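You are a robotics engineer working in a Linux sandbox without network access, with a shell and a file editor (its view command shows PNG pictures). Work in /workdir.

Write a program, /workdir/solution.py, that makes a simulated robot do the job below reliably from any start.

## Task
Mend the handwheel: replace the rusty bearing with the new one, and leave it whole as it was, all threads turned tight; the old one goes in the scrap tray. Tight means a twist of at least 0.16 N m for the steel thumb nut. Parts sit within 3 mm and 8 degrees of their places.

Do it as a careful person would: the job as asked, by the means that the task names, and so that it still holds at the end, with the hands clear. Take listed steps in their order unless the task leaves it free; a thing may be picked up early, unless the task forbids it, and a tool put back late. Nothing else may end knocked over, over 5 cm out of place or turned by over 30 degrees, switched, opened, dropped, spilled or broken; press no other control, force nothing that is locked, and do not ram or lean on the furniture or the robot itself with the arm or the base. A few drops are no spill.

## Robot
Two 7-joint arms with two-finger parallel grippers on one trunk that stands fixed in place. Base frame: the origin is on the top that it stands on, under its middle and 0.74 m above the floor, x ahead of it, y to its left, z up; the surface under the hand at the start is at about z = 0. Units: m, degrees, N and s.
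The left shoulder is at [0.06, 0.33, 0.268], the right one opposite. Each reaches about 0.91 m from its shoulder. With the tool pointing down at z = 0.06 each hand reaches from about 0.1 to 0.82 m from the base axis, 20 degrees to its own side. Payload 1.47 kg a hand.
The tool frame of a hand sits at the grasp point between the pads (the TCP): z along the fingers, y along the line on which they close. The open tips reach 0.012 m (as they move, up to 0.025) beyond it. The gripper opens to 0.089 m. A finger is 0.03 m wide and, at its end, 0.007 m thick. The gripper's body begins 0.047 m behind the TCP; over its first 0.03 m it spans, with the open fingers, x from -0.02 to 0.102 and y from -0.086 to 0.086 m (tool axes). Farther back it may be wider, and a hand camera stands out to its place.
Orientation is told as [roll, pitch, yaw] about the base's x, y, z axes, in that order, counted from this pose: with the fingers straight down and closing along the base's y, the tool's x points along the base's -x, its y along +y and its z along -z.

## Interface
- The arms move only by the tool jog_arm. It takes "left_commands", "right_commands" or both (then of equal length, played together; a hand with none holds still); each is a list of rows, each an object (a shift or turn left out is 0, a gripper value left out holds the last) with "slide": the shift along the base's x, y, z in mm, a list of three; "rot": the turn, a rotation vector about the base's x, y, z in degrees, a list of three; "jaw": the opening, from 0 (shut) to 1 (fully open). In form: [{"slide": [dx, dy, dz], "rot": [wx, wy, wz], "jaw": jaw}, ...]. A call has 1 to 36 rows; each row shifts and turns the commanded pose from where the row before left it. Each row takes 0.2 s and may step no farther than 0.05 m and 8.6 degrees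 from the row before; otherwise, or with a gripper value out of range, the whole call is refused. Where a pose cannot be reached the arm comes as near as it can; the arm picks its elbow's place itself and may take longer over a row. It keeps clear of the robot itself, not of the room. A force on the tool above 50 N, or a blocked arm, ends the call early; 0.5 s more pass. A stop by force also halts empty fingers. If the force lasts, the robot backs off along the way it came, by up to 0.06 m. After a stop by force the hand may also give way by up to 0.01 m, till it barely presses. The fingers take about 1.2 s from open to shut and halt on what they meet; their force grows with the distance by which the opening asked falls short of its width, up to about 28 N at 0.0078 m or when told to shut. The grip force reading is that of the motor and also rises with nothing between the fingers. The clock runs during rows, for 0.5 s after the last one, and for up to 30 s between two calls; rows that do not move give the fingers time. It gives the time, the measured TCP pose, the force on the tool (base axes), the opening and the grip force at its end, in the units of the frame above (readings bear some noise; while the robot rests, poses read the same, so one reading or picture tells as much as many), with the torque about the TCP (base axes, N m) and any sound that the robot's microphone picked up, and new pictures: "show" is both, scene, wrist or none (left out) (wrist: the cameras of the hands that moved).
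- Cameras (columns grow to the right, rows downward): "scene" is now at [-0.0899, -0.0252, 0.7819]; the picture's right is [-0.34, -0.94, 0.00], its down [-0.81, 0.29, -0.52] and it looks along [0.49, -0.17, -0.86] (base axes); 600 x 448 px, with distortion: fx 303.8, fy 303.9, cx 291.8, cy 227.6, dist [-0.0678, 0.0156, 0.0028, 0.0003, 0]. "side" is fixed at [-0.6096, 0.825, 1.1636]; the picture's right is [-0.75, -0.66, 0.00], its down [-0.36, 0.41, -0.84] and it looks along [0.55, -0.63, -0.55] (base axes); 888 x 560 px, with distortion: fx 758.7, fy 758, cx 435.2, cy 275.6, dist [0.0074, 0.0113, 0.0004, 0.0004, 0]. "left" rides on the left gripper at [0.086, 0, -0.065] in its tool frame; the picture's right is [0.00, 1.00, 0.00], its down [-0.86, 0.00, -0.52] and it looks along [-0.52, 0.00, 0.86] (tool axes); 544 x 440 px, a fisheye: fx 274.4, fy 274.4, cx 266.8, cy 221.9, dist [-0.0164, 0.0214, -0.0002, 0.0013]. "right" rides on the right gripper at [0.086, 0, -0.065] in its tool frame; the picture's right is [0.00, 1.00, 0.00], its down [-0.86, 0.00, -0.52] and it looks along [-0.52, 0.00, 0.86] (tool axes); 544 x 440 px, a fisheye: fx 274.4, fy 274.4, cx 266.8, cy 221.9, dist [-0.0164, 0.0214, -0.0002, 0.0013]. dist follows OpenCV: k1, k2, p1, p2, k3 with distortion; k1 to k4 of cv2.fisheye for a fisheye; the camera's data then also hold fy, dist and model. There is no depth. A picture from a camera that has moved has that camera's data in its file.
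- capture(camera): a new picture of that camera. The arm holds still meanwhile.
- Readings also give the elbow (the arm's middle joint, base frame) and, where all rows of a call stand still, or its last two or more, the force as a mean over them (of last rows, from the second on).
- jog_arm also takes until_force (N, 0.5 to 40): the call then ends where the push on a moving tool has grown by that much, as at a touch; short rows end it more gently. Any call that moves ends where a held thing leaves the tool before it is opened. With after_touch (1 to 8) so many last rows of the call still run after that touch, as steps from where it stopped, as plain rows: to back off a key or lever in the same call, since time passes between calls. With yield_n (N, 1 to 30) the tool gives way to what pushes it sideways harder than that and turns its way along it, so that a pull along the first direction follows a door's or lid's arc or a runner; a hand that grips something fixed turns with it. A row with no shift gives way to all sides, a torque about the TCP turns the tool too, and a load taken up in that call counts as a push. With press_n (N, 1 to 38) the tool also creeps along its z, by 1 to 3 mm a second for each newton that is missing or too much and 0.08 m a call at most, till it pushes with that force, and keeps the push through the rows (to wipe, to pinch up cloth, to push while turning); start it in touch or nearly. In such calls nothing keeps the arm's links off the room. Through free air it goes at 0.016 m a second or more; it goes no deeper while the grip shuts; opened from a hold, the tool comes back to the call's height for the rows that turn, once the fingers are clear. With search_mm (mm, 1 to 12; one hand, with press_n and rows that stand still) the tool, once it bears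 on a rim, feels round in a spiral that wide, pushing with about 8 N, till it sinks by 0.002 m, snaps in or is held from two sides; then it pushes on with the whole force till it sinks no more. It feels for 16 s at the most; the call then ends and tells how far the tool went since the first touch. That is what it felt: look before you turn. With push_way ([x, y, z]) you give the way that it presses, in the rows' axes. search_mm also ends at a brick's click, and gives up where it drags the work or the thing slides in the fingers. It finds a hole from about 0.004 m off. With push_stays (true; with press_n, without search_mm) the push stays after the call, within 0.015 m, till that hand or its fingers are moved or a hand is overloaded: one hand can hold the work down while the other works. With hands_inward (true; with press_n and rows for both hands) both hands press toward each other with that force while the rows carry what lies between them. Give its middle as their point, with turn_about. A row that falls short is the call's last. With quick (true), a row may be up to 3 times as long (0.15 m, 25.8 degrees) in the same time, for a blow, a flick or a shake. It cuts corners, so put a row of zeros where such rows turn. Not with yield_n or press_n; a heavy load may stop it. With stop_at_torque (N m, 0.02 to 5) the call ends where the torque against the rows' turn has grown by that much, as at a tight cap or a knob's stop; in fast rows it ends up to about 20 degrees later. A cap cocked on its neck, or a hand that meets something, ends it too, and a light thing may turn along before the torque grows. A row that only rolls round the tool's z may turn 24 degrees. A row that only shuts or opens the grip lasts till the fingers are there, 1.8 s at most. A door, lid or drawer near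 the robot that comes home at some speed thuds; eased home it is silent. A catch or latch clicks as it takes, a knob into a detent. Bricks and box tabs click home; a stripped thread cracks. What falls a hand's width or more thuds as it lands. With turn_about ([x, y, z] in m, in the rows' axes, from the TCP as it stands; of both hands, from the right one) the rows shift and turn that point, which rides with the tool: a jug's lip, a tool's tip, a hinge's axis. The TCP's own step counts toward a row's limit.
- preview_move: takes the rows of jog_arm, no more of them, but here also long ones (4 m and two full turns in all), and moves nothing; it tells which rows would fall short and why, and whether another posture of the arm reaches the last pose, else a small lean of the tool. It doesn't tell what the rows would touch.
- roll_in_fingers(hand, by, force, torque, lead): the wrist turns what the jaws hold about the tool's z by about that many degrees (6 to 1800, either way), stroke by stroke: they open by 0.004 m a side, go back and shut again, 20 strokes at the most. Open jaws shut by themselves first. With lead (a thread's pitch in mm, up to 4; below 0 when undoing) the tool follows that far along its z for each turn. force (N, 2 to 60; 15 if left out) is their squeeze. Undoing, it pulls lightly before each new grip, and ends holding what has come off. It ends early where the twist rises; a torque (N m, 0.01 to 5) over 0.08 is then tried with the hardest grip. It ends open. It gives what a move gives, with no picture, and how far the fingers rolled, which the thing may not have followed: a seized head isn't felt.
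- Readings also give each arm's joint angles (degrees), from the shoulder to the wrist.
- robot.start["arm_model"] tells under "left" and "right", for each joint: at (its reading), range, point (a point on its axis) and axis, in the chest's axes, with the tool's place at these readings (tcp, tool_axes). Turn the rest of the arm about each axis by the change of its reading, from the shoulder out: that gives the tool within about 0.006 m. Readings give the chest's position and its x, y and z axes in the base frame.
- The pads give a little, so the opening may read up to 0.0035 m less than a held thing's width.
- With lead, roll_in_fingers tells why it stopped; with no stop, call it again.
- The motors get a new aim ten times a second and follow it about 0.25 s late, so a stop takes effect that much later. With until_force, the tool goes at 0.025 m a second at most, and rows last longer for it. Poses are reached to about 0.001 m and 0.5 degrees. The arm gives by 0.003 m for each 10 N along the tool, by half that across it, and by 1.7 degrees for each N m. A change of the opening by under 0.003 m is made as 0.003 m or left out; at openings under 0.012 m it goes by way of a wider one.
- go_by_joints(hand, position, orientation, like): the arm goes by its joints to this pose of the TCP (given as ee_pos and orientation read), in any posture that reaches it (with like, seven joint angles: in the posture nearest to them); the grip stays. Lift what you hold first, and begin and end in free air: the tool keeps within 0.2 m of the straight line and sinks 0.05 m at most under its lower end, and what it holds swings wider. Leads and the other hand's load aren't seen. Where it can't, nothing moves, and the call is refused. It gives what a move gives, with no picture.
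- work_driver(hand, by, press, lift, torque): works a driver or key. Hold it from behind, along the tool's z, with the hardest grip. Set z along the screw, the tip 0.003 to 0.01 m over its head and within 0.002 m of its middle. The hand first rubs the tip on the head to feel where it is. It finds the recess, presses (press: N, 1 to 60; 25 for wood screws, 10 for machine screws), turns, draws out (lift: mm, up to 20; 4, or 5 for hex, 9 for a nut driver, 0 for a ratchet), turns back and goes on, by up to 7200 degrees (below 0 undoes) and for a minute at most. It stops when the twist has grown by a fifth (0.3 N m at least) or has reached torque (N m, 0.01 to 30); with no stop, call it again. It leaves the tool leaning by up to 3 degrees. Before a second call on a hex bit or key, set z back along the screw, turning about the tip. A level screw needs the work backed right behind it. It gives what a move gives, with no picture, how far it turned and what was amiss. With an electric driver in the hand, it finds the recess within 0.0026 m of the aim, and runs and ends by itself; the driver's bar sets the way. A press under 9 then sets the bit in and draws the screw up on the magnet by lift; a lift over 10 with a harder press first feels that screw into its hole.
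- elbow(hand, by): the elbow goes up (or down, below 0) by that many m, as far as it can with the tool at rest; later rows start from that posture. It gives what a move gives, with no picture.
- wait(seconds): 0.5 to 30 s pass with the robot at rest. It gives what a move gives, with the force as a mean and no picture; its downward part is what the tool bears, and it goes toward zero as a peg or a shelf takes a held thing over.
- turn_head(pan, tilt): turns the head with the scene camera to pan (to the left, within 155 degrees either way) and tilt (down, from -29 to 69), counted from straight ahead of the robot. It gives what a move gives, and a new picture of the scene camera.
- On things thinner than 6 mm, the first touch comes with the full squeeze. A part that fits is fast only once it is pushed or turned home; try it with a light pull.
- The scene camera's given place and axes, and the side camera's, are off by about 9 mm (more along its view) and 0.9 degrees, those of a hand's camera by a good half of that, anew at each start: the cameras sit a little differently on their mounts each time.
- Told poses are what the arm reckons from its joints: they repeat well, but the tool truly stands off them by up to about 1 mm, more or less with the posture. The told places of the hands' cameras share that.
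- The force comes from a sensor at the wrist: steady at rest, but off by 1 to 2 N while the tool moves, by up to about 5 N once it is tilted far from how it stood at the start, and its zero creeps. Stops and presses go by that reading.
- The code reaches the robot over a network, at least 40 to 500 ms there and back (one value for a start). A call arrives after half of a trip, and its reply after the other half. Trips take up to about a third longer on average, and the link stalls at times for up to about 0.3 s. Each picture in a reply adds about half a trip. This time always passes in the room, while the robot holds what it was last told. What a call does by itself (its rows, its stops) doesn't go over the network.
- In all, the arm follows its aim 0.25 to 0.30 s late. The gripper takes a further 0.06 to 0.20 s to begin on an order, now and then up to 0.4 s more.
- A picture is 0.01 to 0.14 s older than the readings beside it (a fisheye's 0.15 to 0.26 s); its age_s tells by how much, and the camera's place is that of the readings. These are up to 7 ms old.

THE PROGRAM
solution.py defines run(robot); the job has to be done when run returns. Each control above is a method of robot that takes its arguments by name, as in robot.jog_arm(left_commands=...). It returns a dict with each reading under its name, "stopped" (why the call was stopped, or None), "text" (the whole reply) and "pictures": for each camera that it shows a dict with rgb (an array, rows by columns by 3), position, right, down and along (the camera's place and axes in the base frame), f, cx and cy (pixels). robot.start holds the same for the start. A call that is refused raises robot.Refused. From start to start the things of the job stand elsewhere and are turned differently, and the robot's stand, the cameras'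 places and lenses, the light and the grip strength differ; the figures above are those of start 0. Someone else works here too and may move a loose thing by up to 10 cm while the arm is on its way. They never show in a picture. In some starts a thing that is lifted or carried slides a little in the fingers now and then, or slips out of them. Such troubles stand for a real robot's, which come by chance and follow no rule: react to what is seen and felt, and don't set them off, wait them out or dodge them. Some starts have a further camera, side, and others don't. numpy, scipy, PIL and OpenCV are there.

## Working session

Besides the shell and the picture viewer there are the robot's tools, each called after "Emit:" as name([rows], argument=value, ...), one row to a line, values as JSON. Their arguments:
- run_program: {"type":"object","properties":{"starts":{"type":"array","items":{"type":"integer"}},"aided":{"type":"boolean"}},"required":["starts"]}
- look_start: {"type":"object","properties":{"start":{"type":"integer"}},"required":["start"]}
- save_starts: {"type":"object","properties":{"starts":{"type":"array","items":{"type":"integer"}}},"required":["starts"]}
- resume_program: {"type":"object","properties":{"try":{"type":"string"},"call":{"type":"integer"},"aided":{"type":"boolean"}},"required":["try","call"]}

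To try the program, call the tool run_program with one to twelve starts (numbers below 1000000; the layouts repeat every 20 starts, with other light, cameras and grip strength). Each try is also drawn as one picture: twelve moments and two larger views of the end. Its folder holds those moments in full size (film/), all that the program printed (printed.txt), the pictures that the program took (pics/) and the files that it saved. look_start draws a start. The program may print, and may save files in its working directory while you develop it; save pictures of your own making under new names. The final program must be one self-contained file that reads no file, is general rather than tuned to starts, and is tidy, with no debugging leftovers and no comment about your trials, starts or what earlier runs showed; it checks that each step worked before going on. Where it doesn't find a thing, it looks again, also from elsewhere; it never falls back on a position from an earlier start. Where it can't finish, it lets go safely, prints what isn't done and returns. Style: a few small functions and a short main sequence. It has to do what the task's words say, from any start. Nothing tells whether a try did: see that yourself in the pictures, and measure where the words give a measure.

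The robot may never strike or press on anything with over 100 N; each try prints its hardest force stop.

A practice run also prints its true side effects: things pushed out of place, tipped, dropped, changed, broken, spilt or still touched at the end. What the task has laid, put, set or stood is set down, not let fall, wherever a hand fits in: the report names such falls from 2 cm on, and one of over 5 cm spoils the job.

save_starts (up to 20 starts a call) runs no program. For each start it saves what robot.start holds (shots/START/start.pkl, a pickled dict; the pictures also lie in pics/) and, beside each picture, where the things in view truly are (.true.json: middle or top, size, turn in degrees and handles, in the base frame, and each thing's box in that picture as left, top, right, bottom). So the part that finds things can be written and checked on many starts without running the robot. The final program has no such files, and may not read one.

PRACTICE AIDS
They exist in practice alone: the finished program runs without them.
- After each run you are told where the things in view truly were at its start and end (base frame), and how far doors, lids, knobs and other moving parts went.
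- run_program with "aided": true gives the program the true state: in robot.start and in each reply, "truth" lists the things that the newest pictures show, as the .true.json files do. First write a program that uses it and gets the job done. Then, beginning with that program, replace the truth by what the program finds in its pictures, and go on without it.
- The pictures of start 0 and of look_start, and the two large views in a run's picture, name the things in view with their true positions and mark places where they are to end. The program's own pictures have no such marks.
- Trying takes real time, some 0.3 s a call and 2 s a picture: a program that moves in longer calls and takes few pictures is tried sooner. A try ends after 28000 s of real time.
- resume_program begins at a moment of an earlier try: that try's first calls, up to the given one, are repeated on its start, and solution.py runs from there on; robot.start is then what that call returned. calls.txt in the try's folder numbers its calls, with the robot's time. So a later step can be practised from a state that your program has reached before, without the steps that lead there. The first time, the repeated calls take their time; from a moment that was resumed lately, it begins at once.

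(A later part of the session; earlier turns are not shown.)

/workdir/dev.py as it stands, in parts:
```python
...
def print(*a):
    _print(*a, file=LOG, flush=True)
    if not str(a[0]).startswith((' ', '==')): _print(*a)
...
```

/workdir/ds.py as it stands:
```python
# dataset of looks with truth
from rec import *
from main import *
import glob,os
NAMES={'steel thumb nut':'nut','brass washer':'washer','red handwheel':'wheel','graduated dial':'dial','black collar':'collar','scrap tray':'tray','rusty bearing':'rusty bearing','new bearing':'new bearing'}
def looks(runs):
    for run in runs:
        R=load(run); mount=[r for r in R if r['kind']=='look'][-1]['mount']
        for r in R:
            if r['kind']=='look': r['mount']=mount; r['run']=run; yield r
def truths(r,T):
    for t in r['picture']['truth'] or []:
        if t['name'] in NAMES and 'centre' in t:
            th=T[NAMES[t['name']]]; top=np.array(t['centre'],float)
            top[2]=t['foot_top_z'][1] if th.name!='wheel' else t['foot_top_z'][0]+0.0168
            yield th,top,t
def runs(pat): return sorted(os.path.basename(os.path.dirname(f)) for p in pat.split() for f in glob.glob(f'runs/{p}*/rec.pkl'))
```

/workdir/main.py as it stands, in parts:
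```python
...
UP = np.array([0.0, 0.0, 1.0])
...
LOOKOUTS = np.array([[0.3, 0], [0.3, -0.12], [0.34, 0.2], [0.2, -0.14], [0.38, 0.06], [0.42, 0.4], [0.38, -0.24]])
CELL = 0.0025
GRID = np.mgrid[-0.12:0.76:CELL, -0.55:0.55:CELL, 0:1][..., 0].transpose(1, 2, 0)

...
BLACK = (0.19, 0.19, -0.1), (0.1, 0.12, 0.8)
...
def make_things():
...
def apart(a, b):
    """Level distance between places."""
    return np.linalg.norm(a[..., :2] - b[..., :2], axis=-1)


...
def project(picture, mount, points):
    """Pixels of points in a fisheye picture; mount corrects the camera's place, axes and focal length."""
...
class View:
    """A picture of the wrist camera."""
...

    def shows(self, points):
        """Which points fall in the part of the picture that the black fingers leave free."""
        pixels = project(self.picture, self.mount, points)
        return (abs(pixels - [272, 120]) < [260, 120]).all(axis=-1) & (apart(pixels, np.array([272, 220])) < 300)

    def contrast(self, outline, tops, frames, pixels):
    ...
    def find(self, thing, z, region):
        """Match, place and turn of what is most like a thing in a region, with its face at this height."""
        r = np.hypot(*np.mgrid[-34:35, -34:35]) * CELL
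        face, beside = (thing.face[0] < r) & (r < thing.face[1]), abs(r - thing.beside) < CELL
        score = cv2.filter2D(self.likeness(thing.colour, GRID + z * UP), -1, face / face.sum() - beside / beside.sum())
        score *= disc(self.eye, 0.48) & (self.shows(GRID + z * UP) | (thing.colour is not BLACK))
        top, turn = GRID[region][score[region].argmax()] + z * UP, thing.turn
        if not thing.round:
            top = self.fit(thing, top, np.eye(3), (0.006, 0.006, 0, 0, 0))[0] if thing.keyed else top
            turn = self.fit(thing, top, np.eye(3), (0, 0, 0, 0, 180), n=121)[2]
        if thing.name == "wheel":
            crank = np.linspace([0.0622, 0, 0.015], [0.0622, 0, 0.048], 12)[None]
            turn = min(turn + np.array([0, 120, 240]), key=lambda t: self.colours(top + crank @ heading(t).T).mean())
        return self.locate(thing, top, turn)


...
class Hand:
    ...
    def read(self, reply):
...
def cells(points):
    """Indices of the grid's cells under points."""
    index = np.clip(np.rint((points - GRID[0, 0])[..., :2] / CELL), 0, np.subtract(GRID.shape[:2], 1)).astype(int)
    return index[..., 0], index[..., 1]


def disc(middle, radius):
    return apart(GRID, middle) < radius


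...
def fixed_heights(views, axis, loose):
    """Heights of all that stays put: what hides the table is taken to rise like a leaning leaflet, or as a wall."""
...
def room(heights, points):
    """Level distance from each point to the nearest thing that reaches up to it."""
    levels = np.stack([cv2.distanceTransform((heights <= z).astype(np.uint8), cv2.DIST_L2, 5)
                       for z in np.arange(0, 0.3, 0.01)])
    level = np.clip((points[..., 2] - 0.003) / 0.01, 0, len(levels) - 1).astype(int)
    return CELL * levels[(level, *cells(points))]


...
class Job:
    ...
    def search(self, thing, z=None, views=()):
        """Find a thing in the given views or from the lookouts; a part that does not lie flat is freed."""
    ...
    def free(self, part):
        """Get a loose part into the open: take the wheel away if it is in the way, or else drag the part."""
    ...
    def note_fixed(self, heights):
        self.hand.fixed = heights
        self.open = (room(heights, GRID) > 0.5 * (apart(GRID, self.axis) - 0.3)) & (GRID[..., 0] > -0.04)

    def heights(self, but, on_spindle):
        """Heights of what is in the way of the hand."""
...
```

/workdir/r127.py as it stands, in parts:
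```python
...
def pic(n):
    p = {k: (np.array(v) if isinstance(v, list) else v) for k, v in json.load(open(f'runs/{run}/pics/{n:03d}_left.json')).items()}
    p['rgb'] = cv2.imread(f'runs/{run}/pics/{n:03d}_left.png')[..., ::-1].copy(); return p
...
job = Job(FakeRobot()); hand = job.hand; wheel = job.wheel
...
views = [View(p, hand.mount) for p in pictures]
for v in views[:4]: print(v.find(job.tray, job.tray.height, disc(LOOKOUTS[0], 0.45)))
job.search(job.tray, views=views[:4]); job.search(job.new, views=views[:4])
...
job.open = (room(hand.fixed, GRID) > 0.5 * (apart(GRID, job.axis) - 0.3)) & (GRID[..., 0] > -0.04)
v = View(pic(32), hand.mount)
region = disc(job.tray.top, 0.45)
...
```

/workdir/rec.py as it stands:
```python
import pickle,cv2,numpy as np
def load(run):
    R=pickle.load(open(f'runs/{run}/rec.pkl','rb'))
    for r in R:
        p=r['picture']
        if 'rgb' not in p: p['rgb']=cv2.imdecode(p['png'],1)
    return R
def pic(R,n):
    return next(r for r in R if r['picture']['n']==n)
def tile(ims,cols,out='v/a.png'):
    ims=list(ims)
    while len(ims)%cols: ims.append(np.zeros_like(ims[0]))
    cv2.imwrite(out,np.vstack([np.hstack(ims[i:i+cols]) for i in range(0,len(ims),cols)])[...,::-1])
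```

```bash
cd /workdir && cat > r120.py <<'EOF'
exec(open('r127.py').read().split("v = View(pic(32)")[0].replace("for v in views[:4]: print", "for v in []: print"))
job.search(job.tray, views=[View(pic(30), hand.mount)])
job.note_fixed(fixed_heights(views, job.axis, (job.tray, job.new)))
nut = job.nut; nut.mounted = False
region = room(job.heights(nut, True) + ~job.open, GRID) > min(nut.radius, 0.02) - 0.005
ims = []
for n in (117, 121, 124, 129, 132, 135, 138, 142, 145, 150, 154):
    v = View(pic(n), hand.mount); f = v.find(nut, nut.height, region); print(n, f)
    if n == 154:
        im = v.picture['rgb'][..., ::-1].copy(); px = project(v.picture, v.mount, f[1])
        cv2.circle(im, tuple(int(x) for x in px), 16, (0, 0, 255), 1); ims.append(im)
H = job.heights(nut, False)
im = cv2.applyColorMap(np.clip(np.sqrt(H / 0.4) * 255, 0, 255).astype(np.uint8), cv2.COLORMAP_JET); im[region] = (90, 160, 90); im[cells(f[1])] = (255, 255, 255)
cv2.imwrite('tmp.png', np.hstack([cv2.resize(im[::-1, ::-1], None, fx=1.25, fy=1.25, interpolation=cv2.INTER_NEAREST), *ims]))
EOF
python r120.py 051_start120012
```

```text
[ 0.0013 -0.0015 -0.0051  0.0076 -0.0018 -0.0009  0.001 ] [0.1319 0.0202 0.    ] 0.18500919826055906
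[ 0.2986 -0.1717  0.024 ] -90.81828571428572 [ 0.0347 -0.1742  0.014 ]
117 (np.float64(0.5585909594189038), array([ 0.3808, -0.1294,  0.0175]), np.float64(0.0))
121 (np.float64(0.15254987313440355), array([ 0.3787, -0.1015,  0.0175]), np.float64(0.0))
124 (np.float64(0.12720199019619904), array([-0.0154,  0.142 ,  0.0175]), np.float64(0.0))
129 (np.float64(0.4460453567179767), array([-0.0129,  0.0541,  0.0175]), np.float64(0.0))
132 (np.float64(0.4896594310800234), array([0.0587, 0.2644, 0.0175]), np.float64(0.0))
135 (np.float64(0.17940855624549323), array([0.028 , 0.088 , 0.0175]), np.float64(0.0))
138 (np.float64(0.3054639984938232), array([0.0221, 0.0576, 0.0175]), np.float64(0.0))
142 (np.float64(0.27677180222941167), array([-0.0068,  0.0519,  0.0175]), np.float64(0.0))
145 (np.float64(0.5467443423289241), array([0.0678, 0.0649, 0.0175]), np.float64(0.0))
150 (np.float64(0.24882693001718226), array([-0.0187,  0.2872,  0.0175]), np.float64(0.0))
154 (np.float64(0.6765518860157693), array([ 0.0477, -0.2667,  0.0175]), np.float64(0.0))
```

View /workdir/tmp.png

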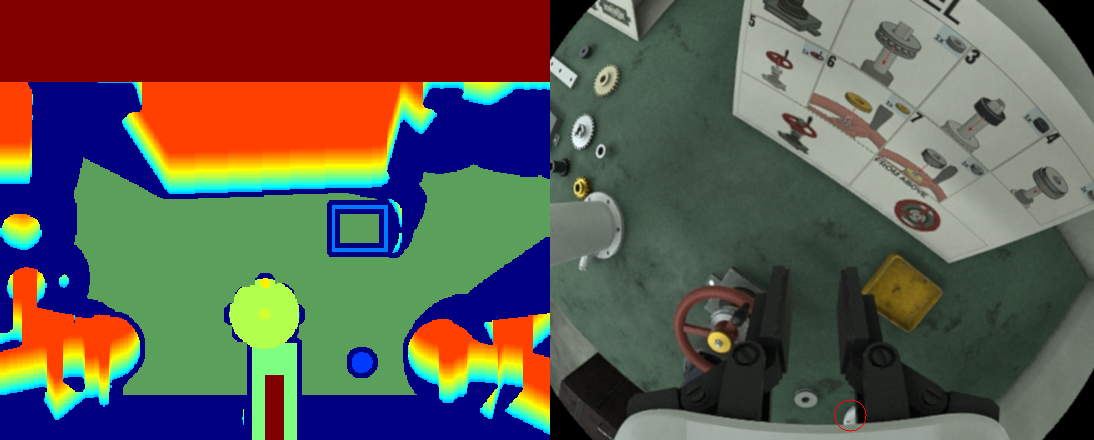

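```bash
cd /workdir && cp main.py main_v051.py && cat > p52.py <<'EOF'
s = open('main.py').read()
def rep(a, b):
    global s
    assert s.count(a) == 1, (s.count(a), a)
    s = s.replace(a, b)
rep('''    def shows(self, points):
        """Which points fall in the part of the picture that the black fingers leave free."""
        pixels = project(self.picture, self.mount, points)
        return (abs(pixels - [272, 120]) < [260, 120]).all(axis=-1) & (apart(pixels, np.array([272, 220])) < 300)
''', '''    def shows(self, points, rows=OVER_FINGERS):
        """Which points fall in this many upper rows of the picture."""
        pixels = project(self.picture, self.mount, points)
        inside = (abs(pixels - [272, rows / 2]) < [260, rows / 2]).all(axis=-1)
        return inside & (apart(pixels, np.array([272, 220])) < 300)
''')
rep('''        score *= disc(self.eye, 0.48) & (self.shows(GRID + z * UP) | (thing.colour is not BLACK))
''', '''        score *= disc(self.eye, 0.48) & self.shows(GRID + z * UP, OVER_FINGERS if thing.colour is BLACK else OVER_PALM)
''')
rep('''CELL = 0.0025
''', '''OVER_FINGERS, OVER_PALM = 240, 385   # rows of the wrist camera's picture above the black fingers and the grey palm
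CELL = 0.0025
''')
open('main.py', 'w').write(s)
EOF
python p52.py && awk 'length > 120' main.py; python r120.py 051_start120012 | tail -3; cat > t52.py <<'EOF'
# every recorded good find of a loose thing: in which picture rows did it lie?
from ds import *
rows = {}
for run in runs('04'):
    try: R = load(run)
    except Exception: continue
    for r in R:
        if r['kind'] == 'locate' and r['result'][0] > 0.65:
            px = project(r['picture'], r['mount'], r['result'][1]); T = {t.name: t for t in make_things()}
            true = [top for th, top, t in truths(r, T) if th.name == r['name']]
            ok = bool(true) and apart(true[0], r['result'][1]) < 0.025
            out = not (12 < px[0] < 532 and 0 < px[1] < 385 and np.hypot(*(px - [272, 220])) < 300)
            rows[(r['name'], ok, out)] = rows.get((r['name'], ok, out), 0) + 1
            if ok and out: print(run, r['name'], r['picture']['n'], px.round())
for k in sorted(rows): print(k, rows[k])
EOF
timeout 550 python t52.py
```

```text
145 (np.float64(0.5467443423289241), array([0.0678, 0.0649, 0.0175]), np.float64(0.0))
150 (np.float64(0.24882693001718226), array([-0.0187,  0.2872,  0.0175]), np.float64(0.0))
154 (np.float64(0.2981151562522758), array([0.0187, 0.0537, 0.0175]), np.float64(0.0))
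('collar', np.True_, False) 125
('dial', np.True_, False) 136
('new bearing', np.False_, False) 3
('new bearing', np.False_, True) 2
('new bearing', np.True_, False) 337
('nut', np.False_, False) 8
('nut', np.True_, False) 176
('rusty bearing', np.True_, False) 59
('tray', np.False_, False) 11
('tray', np.True_, False) 332
('washer', np.True_, False) 205
('wheel', np.True_, False) 269
```

```bash
cd /workdir && cp main.py solution.py && python -c "import solution"
```

```text
(no output)
```

Emit:
run_program(starts=[2000,2001,2002,2003,2004,2005,2006,2007,2008,2009], aided=false)

```text
start 2000: the program ran to its end; ended at 674 s after 372 calls; force stops 0; side effects: none; picture: runs/052_start2000/film.png
truly, at the start (base frame, m): new bearing middle [0.209, -0.346, 0.007], turned 44.0 degrees; graduated dial middle [0.282, -0.13, 0.086], turned -90.0 degrees; red handwheel middle [0.282, -0.13, 0.13], turned -90.0 degrees; brass washer middle [0.282, -0.13, 0.125], turned -90.0 degrees; steel thumb nut middle [0.282, -0.13, 0.136], turned -90.0 degrees; rusty bearing middle [0.282, -0.13, 0.057], turned -90.0 degrees; scrap tray top [0.452, -0.32, 0.004], turned 90.0 degrees; handwheel leaflet middle [0.617, -0.057, 0.133], turned -91.0 degrees; scrap tray middle [0.452, -0.32, 0.012], turned -90.0 degrees
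truly, at the end (base frame, m): new bearing middle [0.282, -0.13, 0.057], turned 28.0 degrees; graduated dial middle [0.282, -0.13, 0.086], turned -90.0 degrees; red handwheel middle [0.282, -0.13, 0.13], turned -90.0 degrees; brass washer middle [0.283, -0.13, 0.125], turned -89.0 degrees; steel thumb nut middle [0.282, -0.13, 0.136], turned -56.0 degrees; rusty bearing middle [0.452, -0.319, 0.011], turned 50.0 degrees; scrap tray top [0.452, -0.32, 0.004], turned 90.0 degrees; scrap tray middle [0.452, -0.32, 0.012], turned -90.0 degrees; handwheel leaflet middle [0.617, -0.057, 0.133], turned -91.0 degrees

start 2001: the program ran to its end; ended at 655 s after 372 calls; force stops 0; side effects: none; picture: runs/052_start2001/film.png
truly, at the start (base frame, m): new bearing middle [0.222, -0.288, 0.007], turned -160.0 degrees; graduated dial middle [0.232, -0.08, 0.086], turned -90.0 degrees; red handwheel middle [0.232, -0.08, 0.13], turned -90.0 degrees; brass washer middle [0.232, -0.08, 0.125], turned -90.0 degrees; steel thumb nut middle [0.232, -0.08, 0.136], turned -90.0 degrees; rusty bearing middle [0.232, -0.08, 0.057], turned -90.0 degrees; scrap tray top [0.402, -0.27, 0.004], turned 90.0 degrees; handwheel leaflet middle [0.583, -0.143, 0.133], turned -93.0 degrees; scrap tray middle [0.402, -0.27, 0.012], turned -90.0 degrees
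truly, at the end (base frame, m): new bearing middle [0.232, -0.08, 0.057], turned -168.0 degrees; graduated dial middle [0.232, -0.08, 0.086], turned -89.0 degrees; red handwheel middle [0.232, -0.08, 0.13], turned -90.0 degrees; brass washer middle [0.233, -0.08, 0.125], turned -89.0 degrees; steel thumb nut middle [0.232, -0.08, 0.136], turned -54.0 degrees; rusty bearing middle [0.402, -0.27, 0.011], turned 67.0 degrees; scrap tray top [0.402, -0.27, 0.004], turned 90.0 degrees; scrap tray middle [0.402, -0.27, 0.012], turned -90.0 degrees; handwheel leaflet middle [0.583, -0.143, 0.133], turned -93.0 degrees

start 2002: the program ran to its end; ended at 613 s after 370 calls; force stops 0; side effects: none; picture: runs/052_start2002/film.png
truly, at the start (base frame, m): new bearing middle [0.364, -0.016, 0.007], turned 108.0 degrees; graduated dial middle [0.282, 0.07, 0.086], turned -90.0 degrees; red handwheel middle [0.282, 0.07, 0.13], turned -90.0 degrees; brass washer middle [0.282, 0.07, 0.125], turned -90.0 degrees; steel thumb nut middle [0.282, 0.07, 0.136], turned -90.0 degrees; rusty bearing middle [0.282, 0.07, 0.057], turned -90.0 degrees; scrap tray top [0.452, -0.12, 0.004], turned 90.0 degrees; handwheel leaflet middle [0.548, 0.182, 0.133], turned -89.0 degrees; scrap tray middle [0.452, -0.12, 0.012], turned -90.0 degrees
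truly, at the end (base frame, m): new bearing middle [0.282, 0.07, 0.057], turned -73.0 degrees; graduated dial middle [0.282, 0.07, 0.086], turned -90.0 degrees; red handwheel middle [0.282, 0.07, 0.13], turned -90.0 degrees; brass washer middle [0.283, 0.07, 0.125], turned -138.0 degrees; steel thumb nut middle [0.282, 0.07, 0.136], turned -46.0 degrees; rusty bearing middle [0.452, -0.122, 0.011], turned 45.0 degrees; scrap tray top [0.452, -0.12, 0.004], turned 90.0 degrees; handwheel leaflet middle [0.548, 0.182, 0.133], turned -89.0 degrees; scrap tray middle [0.452, -0.12, 0.012], turned -90.0 degrees

start 2003: the program ran to its end; ended at 714 s after 387 calls; force stops 0; side effects: none; picture: runs/052_start2003/film.png
truly, at the start (base frame, m): new bearing middle [0.267, 0.02, 0.007], turned -111.0 degrees; graduated dial middle [0.232, 0.12, 0.086], turned -90.0 degrees; red handwheel middle [0.232, 0.12, 0.13], turned -90.0 degrees; brass washer middle [0.232, 0.12, 0.125], turned -90.0 degrees; steel thumb nut middle [0.232, 0.12, 0.136], turned -90.0 degrees; rusty bearing middle [0.232, 0.12, 0.057], turned -90.0 degrees; scrap tray top [0.171, -0.125, 0.004], turned -2.0 degrees; handwheel leaflet middle [0.473, 0.061, 0.133], turned -95.0 degrees; scrap tray middle [0.171, -0.125, 0.012], turned 178.0 degrees
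truly, at the end (base frame, m): new bearing middle [0.232, 0.12, 0.057], turned 67.0 degrees; graduated dial middle [0.232, 0.12, 0.086], turned -89.0 degrees; red handwheel middle [0.232, 0.12, 0.13], turned -90.0 degrees; brass washer middle [0.232, 0.12, 0.125], turned -89.0 degrees; steel thumb nut middle [0.232, 0.12, 0.136], turned -41.0 degrees; rusty bearing middle [0.17, -0.126, 0.011], turned -40.0 degrees; scrap tray top [0.171, -0.125, 0.004], turned -2.0 degrees; handwheel leaflet middle [0.473, 0.061, 0.133], turned -95.0 degrees; scrap tray middle [0.171, -0.125, 0.012], turned 178.0 degrees

start 2004: the program ran to its end; ended at 626 s after 372 calls; force stops 0; side effects: none; picture: runs/052_start2004/film.png
truly, at the start (base frame, m): new bearing middle [0.092, -0.037, 0.007], turned -113.0 degrees; graduated dial middle [0.232, 0.12, 0.086], turned -90.0 degrees; red handwheel middle [0.232, 0.12, 0.13], turned -90.0 degrees; brass washer middle [0.232, 0.12, 0.125], turned -90.0 degrees; steel thumb nut middle [0.232, 0.12, 0.136], turned -90.0 degrees; rusty bearing middle [0.232, 0.12, 0.057], turned -90.0 degrees; scrap tray top [0.257, -0.097, 0.004], turned 34.0 degrees; handwheel leaflet middle [0.482, 0.126, 0.133], turned -85.0 degrees; scrap tray middle [0.257, -0.097, 0.012], turned -146.0 degrees; short spacer middle [0.282, 0.495, 0.012], turned -90.0 degrees
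truly, at the end (base frame, m): new bearing middle [0.232, 0.12, 0.057], turned -81.0 degrees; graduated dial middle [0.232, 0.12, 0.086], turned -91.0 degrees; red handwheel middle [0.232, 0.12, 0.13], turned -90.0 degrees; brass washer middle [0.232, 0.12, 0.125], turned -89.0 degrees; steel thumb nut middle [0.232, 0.12, 0.136], turned -59.0 degrees; rusty bearing middle [0.258, -0.098, 0.011], turned 31.0 degrees; scrap tray top [0.257, -0.097, 0.004], turned 34.0 degrees; handwheel leaflet middle [0.482, 0.126, 0.133], turned -85.0 degrees; scrap tray middle [0.257, -0.097, 0.012], turned -146.0 degrees

start 2005: the program ran to its end; ended at 778 s after 389 calls; force stops 0; side effects: none; picture: runs/052_start2005/film.png
truly, at the start (base frame, m): new bearing middle [0.297, -0.096, 0.007], turned 38.0 degrees; black collar middle [0.232, -0.03, 0.07], turned -90.0 degrees; graduated dial middle [0.232, -0.03, 0.086], turned -90.0 degrees; red handwheel middle [0.232, -0.03, 0.13], turned -90.0 degrees; brass washer middle [0.232, -0.03, 0.125], turned -90.0 degrees; steel thumb nut middle [0.232, -0.03, 0.136], turned -90.0 degrees; rusty bearing middle [0.232, -0.03, 0.057], turned -90.0 degrees; scrap tray top [0.402, -0.22, 0.004], turned 90.0 degrees; scrap tray middle [0.402, -0.22, 0.012], turned -90.0 degrees; handwheel leaflet middle [0.573, -0.137, 0.133], turned -91.0 degrees; short spacer middle [0.282, 0.345, 0.012], turned -90.0 degrees
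truly, at the end (base frame, m): new bearing middle [0.232, -0.03, 0.057], turned 79.0 degrees; black collar middle [0.232, -0.03, 0.07], turned -145.0 degrees; graduated dial middle [0.232, -0.03, 0.086], turned -90.0 degrees; red handwheel middle [0.232, -0.03, 0.13], turned -90.0 degrees; brass washer middle [0.233, -0.03, 0.125], turned -89.0 degrees; steel thumb nut middle [0.232, -0.03, 0.136], turned -57.0 degrees; rusty bearing middle [0.402, -0.219, 0.011], turned 67.0 degrees; scrap tray top [0.402, -0.22, 0.004], turned 90.0 degrees; scrap tray middle [0.402, -0.22, 0.012], turned -90.0 degrees; handwheel leaflet middle [0.573, -0.137, 0.133], turned -91.0 degrees

start 2006: the program ran to its end; ended at 763 s after 369 calls; force stops 0; side effects: none; picture: runs/052_start2006/film.png
truly, at the start (base frame, m): new bearing middle [0.238, -0.01, 0.007], turned -114.0 degrees; graduated dial middle [0.282, 0.07, 0.086], turned -90.0 degrees; red handwheel middle [0.282, 0.07, 0.13], turned -90.0 degrees; brass washer middle [0.282, 0.07, 0.125], turned -90.0 degrees; steel thumb nut middle [0.282, 0.07, 0.136], turned -90.0 degrees; scrap tray top [0.452, -0.12, 0.004], turned 90.0 degrees; scrap tray middle [0.452, -0.12, 0.012], turned -90.0 degrees
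truly, at the end (base frame, m): new bearing middle [0.282, 0.07, 0.057], turned 64.0 degrees; graduated dial middle [0.282, 0.07, 0.086], turned -92.0 degrees; red handwheel middle [0.282, 0.07, 0.13], turned -90.0 degrees; brass washer middle [0.283, 0.07, 0.125], turned -88.0 degrees; steel thumb nut middle [0.282, 0.07, 0.136], turned -46.0 degrees; rusty bearing middle [0.453, -0.12, 0.011], turned 45.0 degrees; scrap tray top [0.452, -0.12, 0.004], turned 90.0 degrees; scrap tray middle [0.452, -0.12, 0.012], turned -90.0 degrees; handwheel leaflet middle [0.623, 0.062, 0.133], turned -88.0 degrees

start 2007: the program ran to its end; ended at 658 s after 405 calls; force stops 0; side effects: none; picture: runs/052_start2007/film.png
truly, at the start (base frame, m): new bearing middle [0.218, -0.161, 0.007], turned -73.0 degrees; graduated dial middle [0.232, 0.12, 0.086], turned -90.0 degrees; red handwheel middle [0.232, 0.12, 0.13], turned -90.0 degrees; brass washer middle [0.232, 0.12, 0.125], turned -90.0 degrees; steel thumb nut middle [0.232, 0.12, 0.136], turned -90.0 degrees; rusty bearing middle [0.232, 0.12, 0.057], turned -90.0 degrees; scrap tray top [0.402, -0.07, 0.004], turned 90.0 degrees; handwheel leaflet middle [0.524, 0.23, 0.133], turned -102.0 degrees; scrap tray middle [0.402, -0.07, 0.012], turned -90.0 degrees
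truly, at the end (base frame, m): new bearing middle [0.232, 0.12, 0.057], turned -81.0 degrees; graduated dial middle [0.232, 0.12, 0.086], turned -93.0 degrees; red handwheel middle [0.232, 0.12, 0.13], turned -90.0 degrees; brass washer middle [0.232, 0.12, 0.125], turned -89.0 degrees; steel thumb nut middle [0.232, 0.12, 0.136], turned -41.0 degrees; rusty bearing middle [0.401, -0.07, 0.011], turned 77.0 degrees; scrap tray top [0.402, -0.07, 0.004], turned 90.0 degrees; handwheel leaflet middle [0.524, 0.23, 0.133], turned -102.0 degrees; scrap tray middle [0.402, -0.07, 0.012], turned -90.0 degrees

start 2008: the program ran to its end; ended at 593 s after 368 calls; force stops 0; side effects: none; picture: runs/052_start2008/film.png
truly, at the start (base frame, m): new bearing middle [0.357, -0.009, 0.007], turned 178.0 degrees; graduated dial middle [0.282, 0.07, 0.086], turned -90.0 degrees; red handwheel middle [0.282, 0.07, 0.13], turned -90.0 degrees; brass washer middle [0.282, 0.07, 0.125], turned -90.0 degrees; steel thumb nut middle [0.282, 0.07, 0.136], turned -90.0 degrees; rusty bearing middle [0.282, 0.07, 0.057], turned -90.0 degrees; scrap tray top [0.452, -0.12, 0.004], turned 90.0 degrees; handwheel leaflet middle [0.538, 0.188, 0.133], turned -90.0 degrees; scrap tray middle [0.452, -0.12, 0.012], turned -90.0 degrees
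truly, at the end (base frame, m): new bearing middle [0.282, 0.07, 0.057], turned -4.0 degrees; graduated dial middle [0.282, 0.07, 0.086], turned -91.0 degrees; red handwheel middle [0.282, 0.07, 0.13], turned -89.0 degrees; brass washer middle [0.282, 0.069, 0.125], turned -89.0 degrees; steel thumb nut middle [0.282, 0.07, 0.136], turned -45.0 degrees; rusty bearing middle [0.452, -0.12, 0.011], turned 60.0 degrees; scrap tray top [0.452, -0.12, 0.004], turned 90.0 degrees; handwheel leaflet middle [0.538, 0.188, 0.133], turned -90.0 degrees; scrap tray middle [0.452, -0.12, 0.012], turned -90.0 degrees

start 2009: the program ran to its end; ended at 727 s after 373 calls; force stops 0; side effects: none; picture: runs/052_start2009/film.png
truly, at the start (base frame, m): new bearing middle [0.227, -0.042, 0.007], turned 33.0 degrees; graduated dial middle [0.282, 0.07, 0.086], turned -90.0 degrees; red handwheel middle [0.282, 0.07, 0.13], turned -90.0 degrees; brass washer middle [0.282, 0.07, 0.125], turned -90.0 degrees; steel thumb nut middle [0.282, 0.07, 0.136], turned -90.0 degrees; rusty bearing middle [0.282, 0.07, 0.057], turned -90.0 degrees; scrap tray top [0.353, -0.079, 0.004], turned -118.0 degrees; scrap tray middle [0.353, -0.079, 0.012], turned 62.0 degrees; handwheel leaflet middle [0.567, -0.003, 0.133], turned -87.0 degrees
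truly, at the end (base frame, m): new bearing middle [0.282, 0.07, 0.057], turned 64.0 degrees; graduated dial middle [0.282, 0.07, 0.086], turned -92.0 degrees; red handwheel middle [0.282, 0.07, 0.13], turned -90.0 degrees; brass washer middle [0.283, 0.07, 0.125], turned -88.0 degrees; steel thumb nut middle [0.282, 0.07, 0.136], turned -40.0 degrees; rusty bearing middle [0.352, -0.078, 0.011], turned -141.0 degrees; scrap tray top [0.353, -0.079, 0.004], turned -118.0 degrees; scrap tray middle [0.353, -0.079, 0.012], turned 62.0 degrees; handwheel leaflet middle [0.567, -0.003, 0.133], turned -87.0 degrees
```

Emit:
run_program(starts=[2010,2011,2012,2013,2014,2015,2016,2017,2018,2019], aided=false)

```text
start 2010: the program ran to its end; ended at 637 s after 373 calls; force stops 0; side effects: none; picture: runs/053_start2010/film.png
truly, at the start (base frame, m): new bearing middle [0.372, 0.028, 0.007], turned -74.0 degrees; graduated dial middle [0.282, 0.07, 0.086], turned -90.0 degrees; red handwheel middle [0.282, 0.07, 0.13], turned -90.0 degrees; brass washer middle [0.282, 0.07, 0.125], turned -90.0 degrees; steel thumb nut middle [0.282, 0.07, 0.136], turned -90.0 degrees; rusty bearing middle [0.282, 0.07, 0.057], turned -90.0 degrees; scrap tray top [0.452, -0.12, 0.004], turned 90.0 degrees; handwheel leaflet middle [0.639, 0.143, 0.133], turned -89.0 degrees; scrap tray middle [0.452, -0.12, 0.012], turned -90.0 degrees; short spacer middle [0.332, 0.445, 0.012], turned -90.0 degrees
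truly, at the end (base frame, m): new bearing middle [0.282, 0.07, 0.057], turned -64.0 degrees; graduated dial middle [0.282, 0.07, 0.086], turned -90.0 degrees; red handwheel middle [0.282, 0.07, 0.13], turned -90.0 degrees; brass washer middle [0.282, 0.069, 0.125], turned -90.0 degrees; steel thumb nut middle [0.282, 0.07, 0.136], turned -43.0 degrees; rusty bearing middle [0.453, -0.12, 0.011], turned 76.0 degrees; scrap tray top [0.452, -0.12, 0.004], turned 90.0 degrees; scrap tray middle [0.452, -0.12, 0.012], turned -90.0 degrees; handwheel leaflet middle [0.639, 0.143, 0.133], turned -89.0 degrees

start 2011: the program ran to its end; ended at 700 s after 401 calls; force stops 0; side effects: none; picture: runs/053_start2011/film.png
truly, at the start (base frame, m): new bearing middle [0.282, 0.021, 0.007], turned 25.0 degrees; graduated dial middle [0.182, 0.07, 0.086], turned -90.0 degrees; red handwheel middle [0.182, 0.07, 0.13], turned -90.0 degrees; brass washer middle [0.182, 0.07, 0.125], turned -90.0 degrees; steel thumb nut middle [0.182, 0.07, 0.136], turned -90.0 degrees; rusty bearing middle [0.182, 0.07, 0.057], turned -90.0 degrees; scrap tray top [0.251, -0.101, 0.004], turned -76.0 degrees; handwheel leaflet middle [0.471, 0.053, 0.133], turned -76.0 degrees; scrap tray middle [0.251, -0.101, 0.012], turned 104.0 degrees
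truly, at the end (base frame, m): new bearing middle [0.182, 0.07, 0.057], turned 149.0 degrees; graduated dial middle [0.182, 0.07, 0.086], turned -91.0 degrees; red handwheel middle [0.182, 0.07, 0.13], turned -90.0 degrees; brass washer middle [0.182, 0.07, 0.125], turned -79.0 degrees; steel thumb nut middle [0.182, 0.07, 0.136], turned -53.0 degrees; rusty bearing middle [0.251, -0.1, 0.011], turned -91.0 degrees; scrap tray top [0.251, -0.101, 0.004], turned -76.0 degrees; scrap tray middle [0.251, -0.101, 0.012], turned 104.0 degrees; handwheel leaflet middle [0.471, 0.053, 0.133], turned -76.0 degrees
Trying again: the nut slipped out of the fingers.

start 2012: the program ran to its end; ended at 673 s after 388 calls; force stops 0; side effects: none; picture: runs/053_start2012/film.png
truly, at the start (base frame, m): new bearing middle [0.037, -0.175, 0.007], turned -126.0 degrees; black collar middle [0.132, 0.02, 0.07], turned -90.0 degrees; graduated dial middle [0.132, 0.02, 0.086], turned -90.0 degrees; red handwheel middle [0.132, 0.02, 0.13], turned -90.0 degrees; brass washer middle [0.132, 0.02, 0.125], turned -90.0 degrees; steel thumb nut middle [0.132, 0.02, 0.136], turned -90.0 degrees; rusty bearing middle [0.132, 0.02, 0.057], turned -90.0 degrees; scrap tray top [0.302, -0.17, 0.004], turned 90.0 degrees; handwheel leaflet middle [0.474, 0.006, 0.133], turned -87.0 degrees; scrap tray middle [0.302, -0.17, 0.012], turned -90.0 degrees
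truly, at the end (base frame, m): new bearing middle [0.132, 0.02, 0.057], turned -156.0 degrees; black collar middle [0.132, 0.02, 0.07], turned -90.0 degrees; graduated dial middle [0.132, 0.02, 0.086], turned -91.0 degrees; red handwheel middle [0.132, 0.02, 0.13], turned -89.0 degrees; brass washer middle [0.132, 0.019, 0.125], turned -90.0 degrees; steel thumb nut middle [0.132, 0.02, 0.136], turned -41.0 degrees; rusty bearing middle [0.301, -0.17, 0.011], turned 76.0 degrees; scrap tray top [0.302, -0.17, 0.004], turned 90.0 degrees; scrap tray middle [0.302, -0.17, 0.012], turned -90.0 degrees; handwheel leaflet middle [0.474, 0.006, 0.133], turned -87.0 degrees

start 2013: the program ran to its end; ended at 707 s after 368 calls; force stops 0; side effects: none; picture: runs/053_start2013/film.png
truly, at the start (base frame, m): new bearing middle [0.386, -0.128, 0.007], turned -171.0 degrees; graduated dial middle [0.282, -0.03, 0.086], turned -90.0 degrees; red handwheel middle [0.282, -0.03, 0.13], turned -90.0 degrees; brass washer middle [0.282, -0.03, 0.125], turned -90.0 degrees; steel thumb nut middle [0.282, -0.03, 0.136], turned -90.0 degrees; rusty bearing middle [0.282, -0.03, 0.057], turned -90.0 degrees; scrap tray top [0.231, -0.184, 0.004], turned 85.0 degrees; handwheel leaflet middle [0.589, 0.053, 0.133], turned -85.0 degrees
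truly, at the end (base frame, m): new bearing middle [0.282, -0.03, 0.057], turned 170.0 degrees; graduated dial middle [0.282, -0.03, 0.086], turned -91.0 degrees; red handwheel middle [0.282, -0.03, 0.13], turned -90.0 degrees; brass washer middle [0.281, -0.03, 0.125], turned 166.0 degrees; steel thumb nut middle [0.282, -0.03, 0.136], turned -47.0 degrees; rusty bearing middle [0.23, -0.183, 0.011], turned -118.0 degrees; scrap tray top [0.231, -0.184, 0.004], turned 85.0 degrees; scrap tray middle [0.231, -0.184, 0.012], turned -95.0 degrees; handwheel leaflet middle [0.589, 0.053, 0.133], turned -85.0 degrees

start 2014: the program ran to its end; ended at 645 s after 376 calls; force stops 0; side effects: none; picture: runs/053_start2014/film.png
truly, at the start (base frame, m): new bearing middle [0.129, -0.178, 0.007], turned -120.0 degrees; graduated dial middle [0.132, 0.02, 0.086], turned -90.0 degrees; red handwheel middle [0.132, 0.02, 0.13], turned -90.0 degrees; brass washer middle [0.132, 0.02, 0.125], turned -90.0 degrees; steel thumb nut middle [0.132, 0.02, 0.136], turned -90.0 degrees; rusty bearing middle [0.132, 0.02, 0.057], turned -90.0 degrees; scrap tray top [0.302, -0.17, 0.004], turned 90.0 degrees; handwheel leaflet middle [0.48, -0.01, 0.133], turned -94.0 degrees; scrap tray middle [0.302, -0.17, 0.012], turned -90.0 degrees
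truly, at the end (base frame, m): new bearing middle [0.132, 0.02, 0.057], turned -144.0 degrees; graduated dial middle [0.132, 0.02, 0.086], turned -90.0 degrees; red handwheel middle [0.132, 0.02, 0.13], turned -89.0 degrees; brass washer middle [0.132, 0.02, 0.125], turned -90.0 degrees; steel thumb nut middle [0.132, 0.02, 0.136], turned -45.0 degrees; rusty bearing middle [0.304, -0.169, 0.011], turned 73.0 degrees; scrap tray top [0.302, -0.17, 0.004], turned 90.0 degrees; scrap tray middle [0.302, -0.17, 0.012], turned -90.0 degrees; handwheel leaflet middle [0.48, -0.01, 0.133], turned -94.0 degrees

start 2015: the program ran to its end; ended at 788 s after 372 calls; force stops 0; side effects: none; picture: runs/053_start2015/film.png
truly, at the start (base frame, m): new bearing middle [0.339, 0.042, 0.007], turned 160.0 degrees; graduated dial middle [0.232, 0.12, 0.086], turned -90.0 degrees; red handwheel middle [0.232, 0.12, 0.13], turned -90.0 degrees; brass washer middle [0.232, 0.12, 0.125], turned -90.0 degrees; steel thumb nut middle [0.232, 0.12, 0.136], turned -90.0 degrees; rusty bearing middle [0.232, 0.12, 0.057], turned -90.0 degrees; scrap tray top [0.22, -0.091, 0.004], turned -24.0 degrees; handwheel leaflet middle [0.538, 0.019, 0.133], turned -79.0 degrees; scrap tray middle [0.22, -0.091, 0.012], turned 156.0 degrees
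truly, at the end (base frame, m): new bearing middle [0.232, 0.12, 0.057], turned -52.0 degrees; graduated dial middle [0.232, 0.12, 0.086], turned -91.0 degrees; red handwheel middle [0.232, 0.12, 0.13], turned -89.0 degrees; brass washer middle [0.233, 0.12, 0.125], turned -89.0 degrees; steel thumb nut middle [0.232, 0.12, 0.136], turned -51.0 degrees; rusty bearing middle [0.22, -0.092, 0.011], turned -63.0 degrees; scrap tray top [0.22, -0.091, 0.004], turned -24.0 degrees; scrap tray middle [0.22, -0.091, 0.012], turned 156.0 degrees; handwheel leaflet middle [0.538, 0.019, 0.133], turned -79.0 degrees

start 2016: the program ran to its end; ended at 613 s after 371 calls; force stops 0; side effects: none; picture: runs/053_start2016/film.png
truly, at the start (base frame, m): new bearing middle [0.228, -0.106, 0.007], turned 142.0 degrees; graduated dial middle [0.282, 0.07, 0.086], turned -90.0 degrees; red handwheel middle [0.282, 0.07, 0.13], turned -90.0 degrees; brass washer middle [0.282, 0.07, 0.125], turned -90.0 degrees; steel thumb nut middle [0.282, 0.07, 0.136], turned -90.0 degrees; rusty bearing middle [0.282, 0.07, 0.057], turned -90.0 degrees; scrap tray top [0.452, -0.12, 0.004], turned 90.0 degrees; handwheel leaflet middle [0.595, 0.181, 0.133], turned -82.0 degrees; scrap tray middle [0.452, -0.12, 0.012], turned -90.0 degrees; short spacer middle [0.332, 0.445, 0.012], turned -90.0 degrees
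truly, at the end (base frame, m): new bearing middle [0.282, 0.07, 0.057], turned 176.0 degrees; graduated dial middle [0.282, 0.07, 0.086], turned -91.0 degrees; red handwheel middle [0.282, 0.07, 0.13], turned -90.0 degrees; brass washer middle [0.283, 0.07, 0.125], turned -90.0 degrees; steel thumb nut middle [0.282, 0.07, 0.136], turned -46.0 degrees; rusty bearing middle [0.454, -0.118, 0.011], turned 60.0 degrees; scrap tray top [0.452, -0.12, 0.004], turned 90.0 degrees; handwheel leaflet middle [0.595, 0.181, 0.133], turned -82.0 degrees; scrap tray middle [0.452, -0.12, 0.012], turned -90.0 degrees

start 2017: the program ran to its end; ended at 692 s after 369 calls; force stops 0; side effects: none; picture: runs/053_start2017/film.png
truly, at the start (base frame, m): new bearing middle [0.338, -0.041, 0.007], turned 91.0 degrees; graduated dial middle [0.282, 0.07, 0.086], turned -90.0 degrees; red handwheel middle [0.282, 0.07, 0.13], turned -90.0 degrees; brass washer middle [0.282, 0.07, 0.125], turned -90.0 degrees; steel thumb nut middle [0.282, 0.07, 0.136], turned -90.0 degrees; rusty bearing middle [0.282, 0.07, 0.057], turned -90.0 degrees; scrap tray top [0.452, -0.12, 0.004], turned 90.0 degrees; scrap tray middle [0.452, -0.12, 0.012], turned -90.0 degrees; handwheel leaflet middle [0.586, 0.186, 0.133], turned -104.0 degrees
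truly, at the end (base frame, m): new bearing middle [0.282, 0.07, 0.057], turned -99.0 degrees; graduated dial middle [0.282, 0.07, 0.086], turned -89.0 degrees; red handwheel middle [0.282, 0.07, 0.13], turned -91.0 degrees; brass washer middle [0.282, 0.071, 0.125], turned -76.0 degrees; steel thumb nut middle [0.282, 0.07, 0.136], turned -51.0 degrees; rusty bearing middle [0.452, -0.12, 0.011], turned 60.0 degrees; scrap tray top [0.452, -0.12, 0.004], turned 90.0 degrees; handwheel leaflet middle [0.586, 0.186, 0.133], turned -104.0 degrees; scrap tray middle [0.452, -0.12, 0.012], turned -90.0 degrees

start 2018: the program ran to its end; ended at 639 s after 386 calls; force stops 0; side effects: none; picture: runs/053_start2018/film.png
truly, at the start (base frame, m): new bearing middle [0.324, -0.06, 0.007], turned 106.0 degrees; graduated dial middle [0.232, -0.13, 0.086], turned -90.0 degrees; red handwheel middle [0.232, -0.13, 0.13], turned -90.0 degrees; brass washer middle [0.232, -0.13, 0.125], turned -90.0 degrees; steel thumb nut middle [0.232, -0.13, 0.136], turned -90.0 degrees; rusty bearing middle [0.232, -0.13, 0.057], turned -90.0 degrees; scrap tray top [0.31, -0.261, 0.004], turned -78.0 degrees; handwheel leaflet middle [0.533, -0.059, 0.133], turned -88.0 degrees; scrap tray middle [0.31, -0.261, 0.012], turned 102.0 degrees; short spacer middle [0.282, 0.245, 0.012], turned -90.0 degrees
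truly, at the end (base frame, m): new bearing middle [0.232, -0.13, 0.057], turned 77.0 degrees; graduated dial middle [0.232, -0.13, 0.086], turned -90.0 degrees; red handwheel middle [0.232, -0.13, 0.13], turned -90.0 degrees; brass washer middle [0.232, -0.131, 0.125], turned -91.0 degrees; steel thumb nut middle [0.232, -0.13, 0.136], turned -90.0 degrees; rusty bearing middle [0.309, -0.261, 0.011], turned -87.0 degrees; scrap tray top [0.31, -0.261, 0.004], turned -78.0 degrees; scrap tray middle [0.31, -0.261, 0.012], turned 102.0 degrees; handwheel leaflet middle [0.533, -0.059, 0.133], turned -88.0 degrees
Trying again: the nut slipped out of the fingers.

start 2019: the program ran to its end; ended at 679 s after 418 calls; force stops 0; side effects: none; picture: runs/053_start2019/film.png
truly, at the start (base frame, m): new bearing middle [0.283, -0.035, 0.007], turned 108.0 degrees; graduated dial middle [0.282, 0.07, 0.086], turned -90.0 degrees; red handwheel middle [0.282, 0.07, 0.13], turned -90.0 degrees; brass washer middle [0.282, 0.07, 0.125], turned -90.0 degrees; steel thumb nut middle [0.282, 0.07, 0.136], turned -90.0 degrees; rusty bearing middle [0.282, 0.07, 0.057], turned -90.0 degrees; scrap tray top [0.452, -0.12, 0.004], turned 90.0 degrees; handwheel leaflet middle [0.515, 0.183, 0.133], turned -100.0 degrees; scrap tray middle [0.452, -0.12, 0.012], turned -90.0 degrees
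truly, at the end (base frame, m): new bearing middle [0.282, 0.07, 0.057], turned 72.0 degrees; graduated dial middle [0.282, 0.07, 0.086], turned -89.0 degrees; red handwheel middle [0.282, 0.07, 0.13], turned -89.0 degrees; brass washer middle [0.282, 0.07, 0.125], turned -135.0 degrees; steel thumb nut middle [0.282, 0.07, 0.136], turned -57.0 degrees; rusty bearing middle [0.452, -0.119, 0.011], turned -169.0 degrees; scrap tray top [0.452, -0.12, 0.004], turned 90.0 degrees; handwheel leaflet middle [0.515, 0.183, 0.133], turned -100.0 degrees; scrap tray middle [0.452, -0.12, 0.012], turned -90.0 degrees
Trying again: the rusty bearing slipped out of the fingers.
Trying again: the rusty bearing slipped out of the fingers.
Trying again: the dial slipped out of the fingers.
```

View /workdir/runs/053_start2019/film.png

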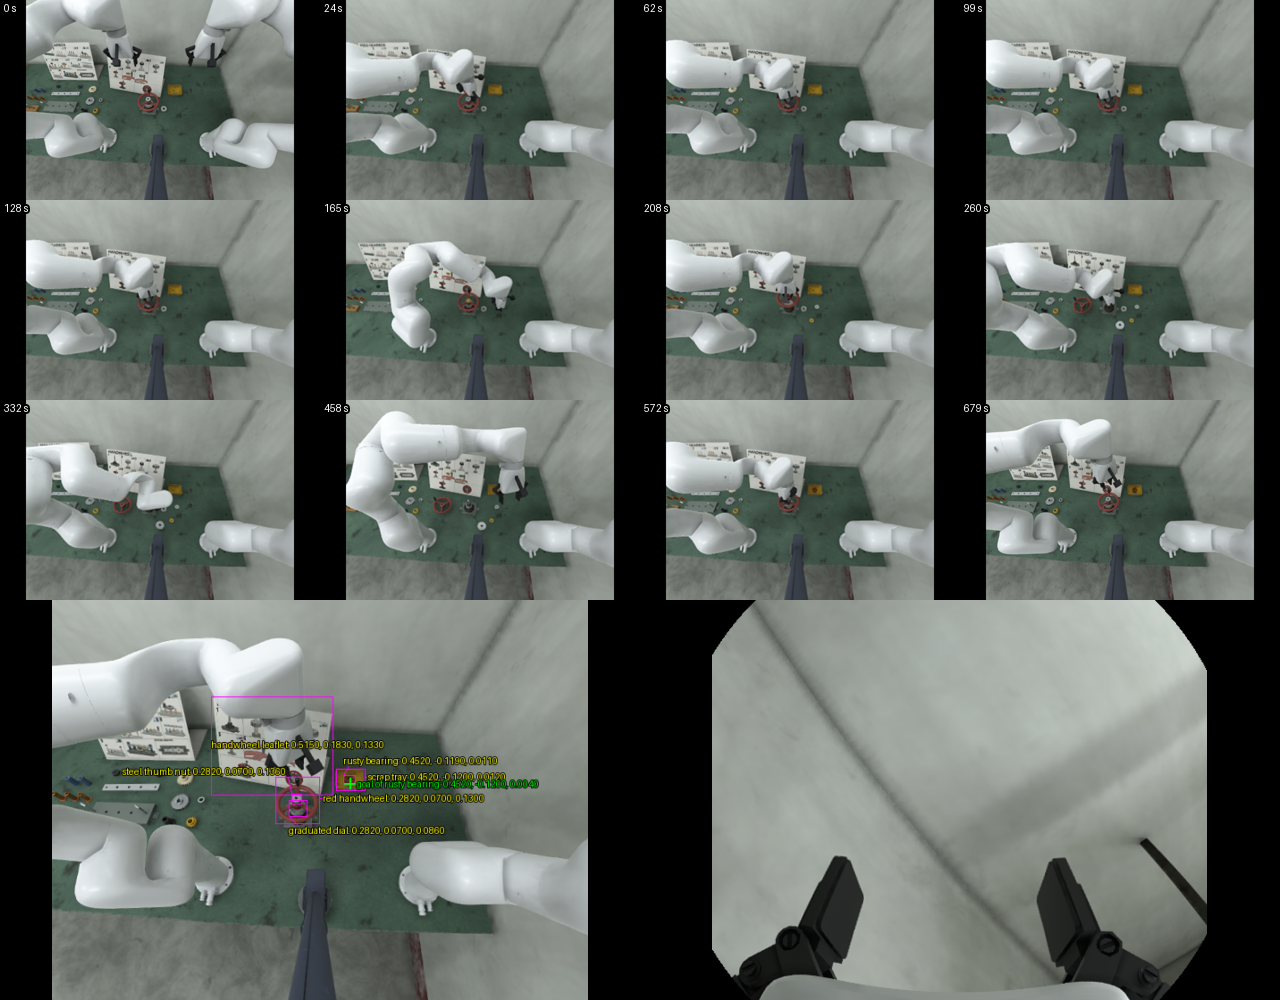

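```bash
cd /workdir && cmp solution.py runs/053_start2019/solution.py && cmp solution.py runs/052_start2000/solution.py && echo "tested file in place"; grep -c slipped runs/05[23]_start*/printed.txt | grep -v ':0'; grep -l Stopped runs/04[78]_start*/printed.txt runs/05[0-3]_start*/printed.txt
```

```text
tested file in place
runs/053_start2011/printed.txt:1
runs/053_start2018/printed.txt:1
runs/053_start2019/printed.txt:3
runs/047_start127/printed.txt
runs/051_start120012/printed.txt
```

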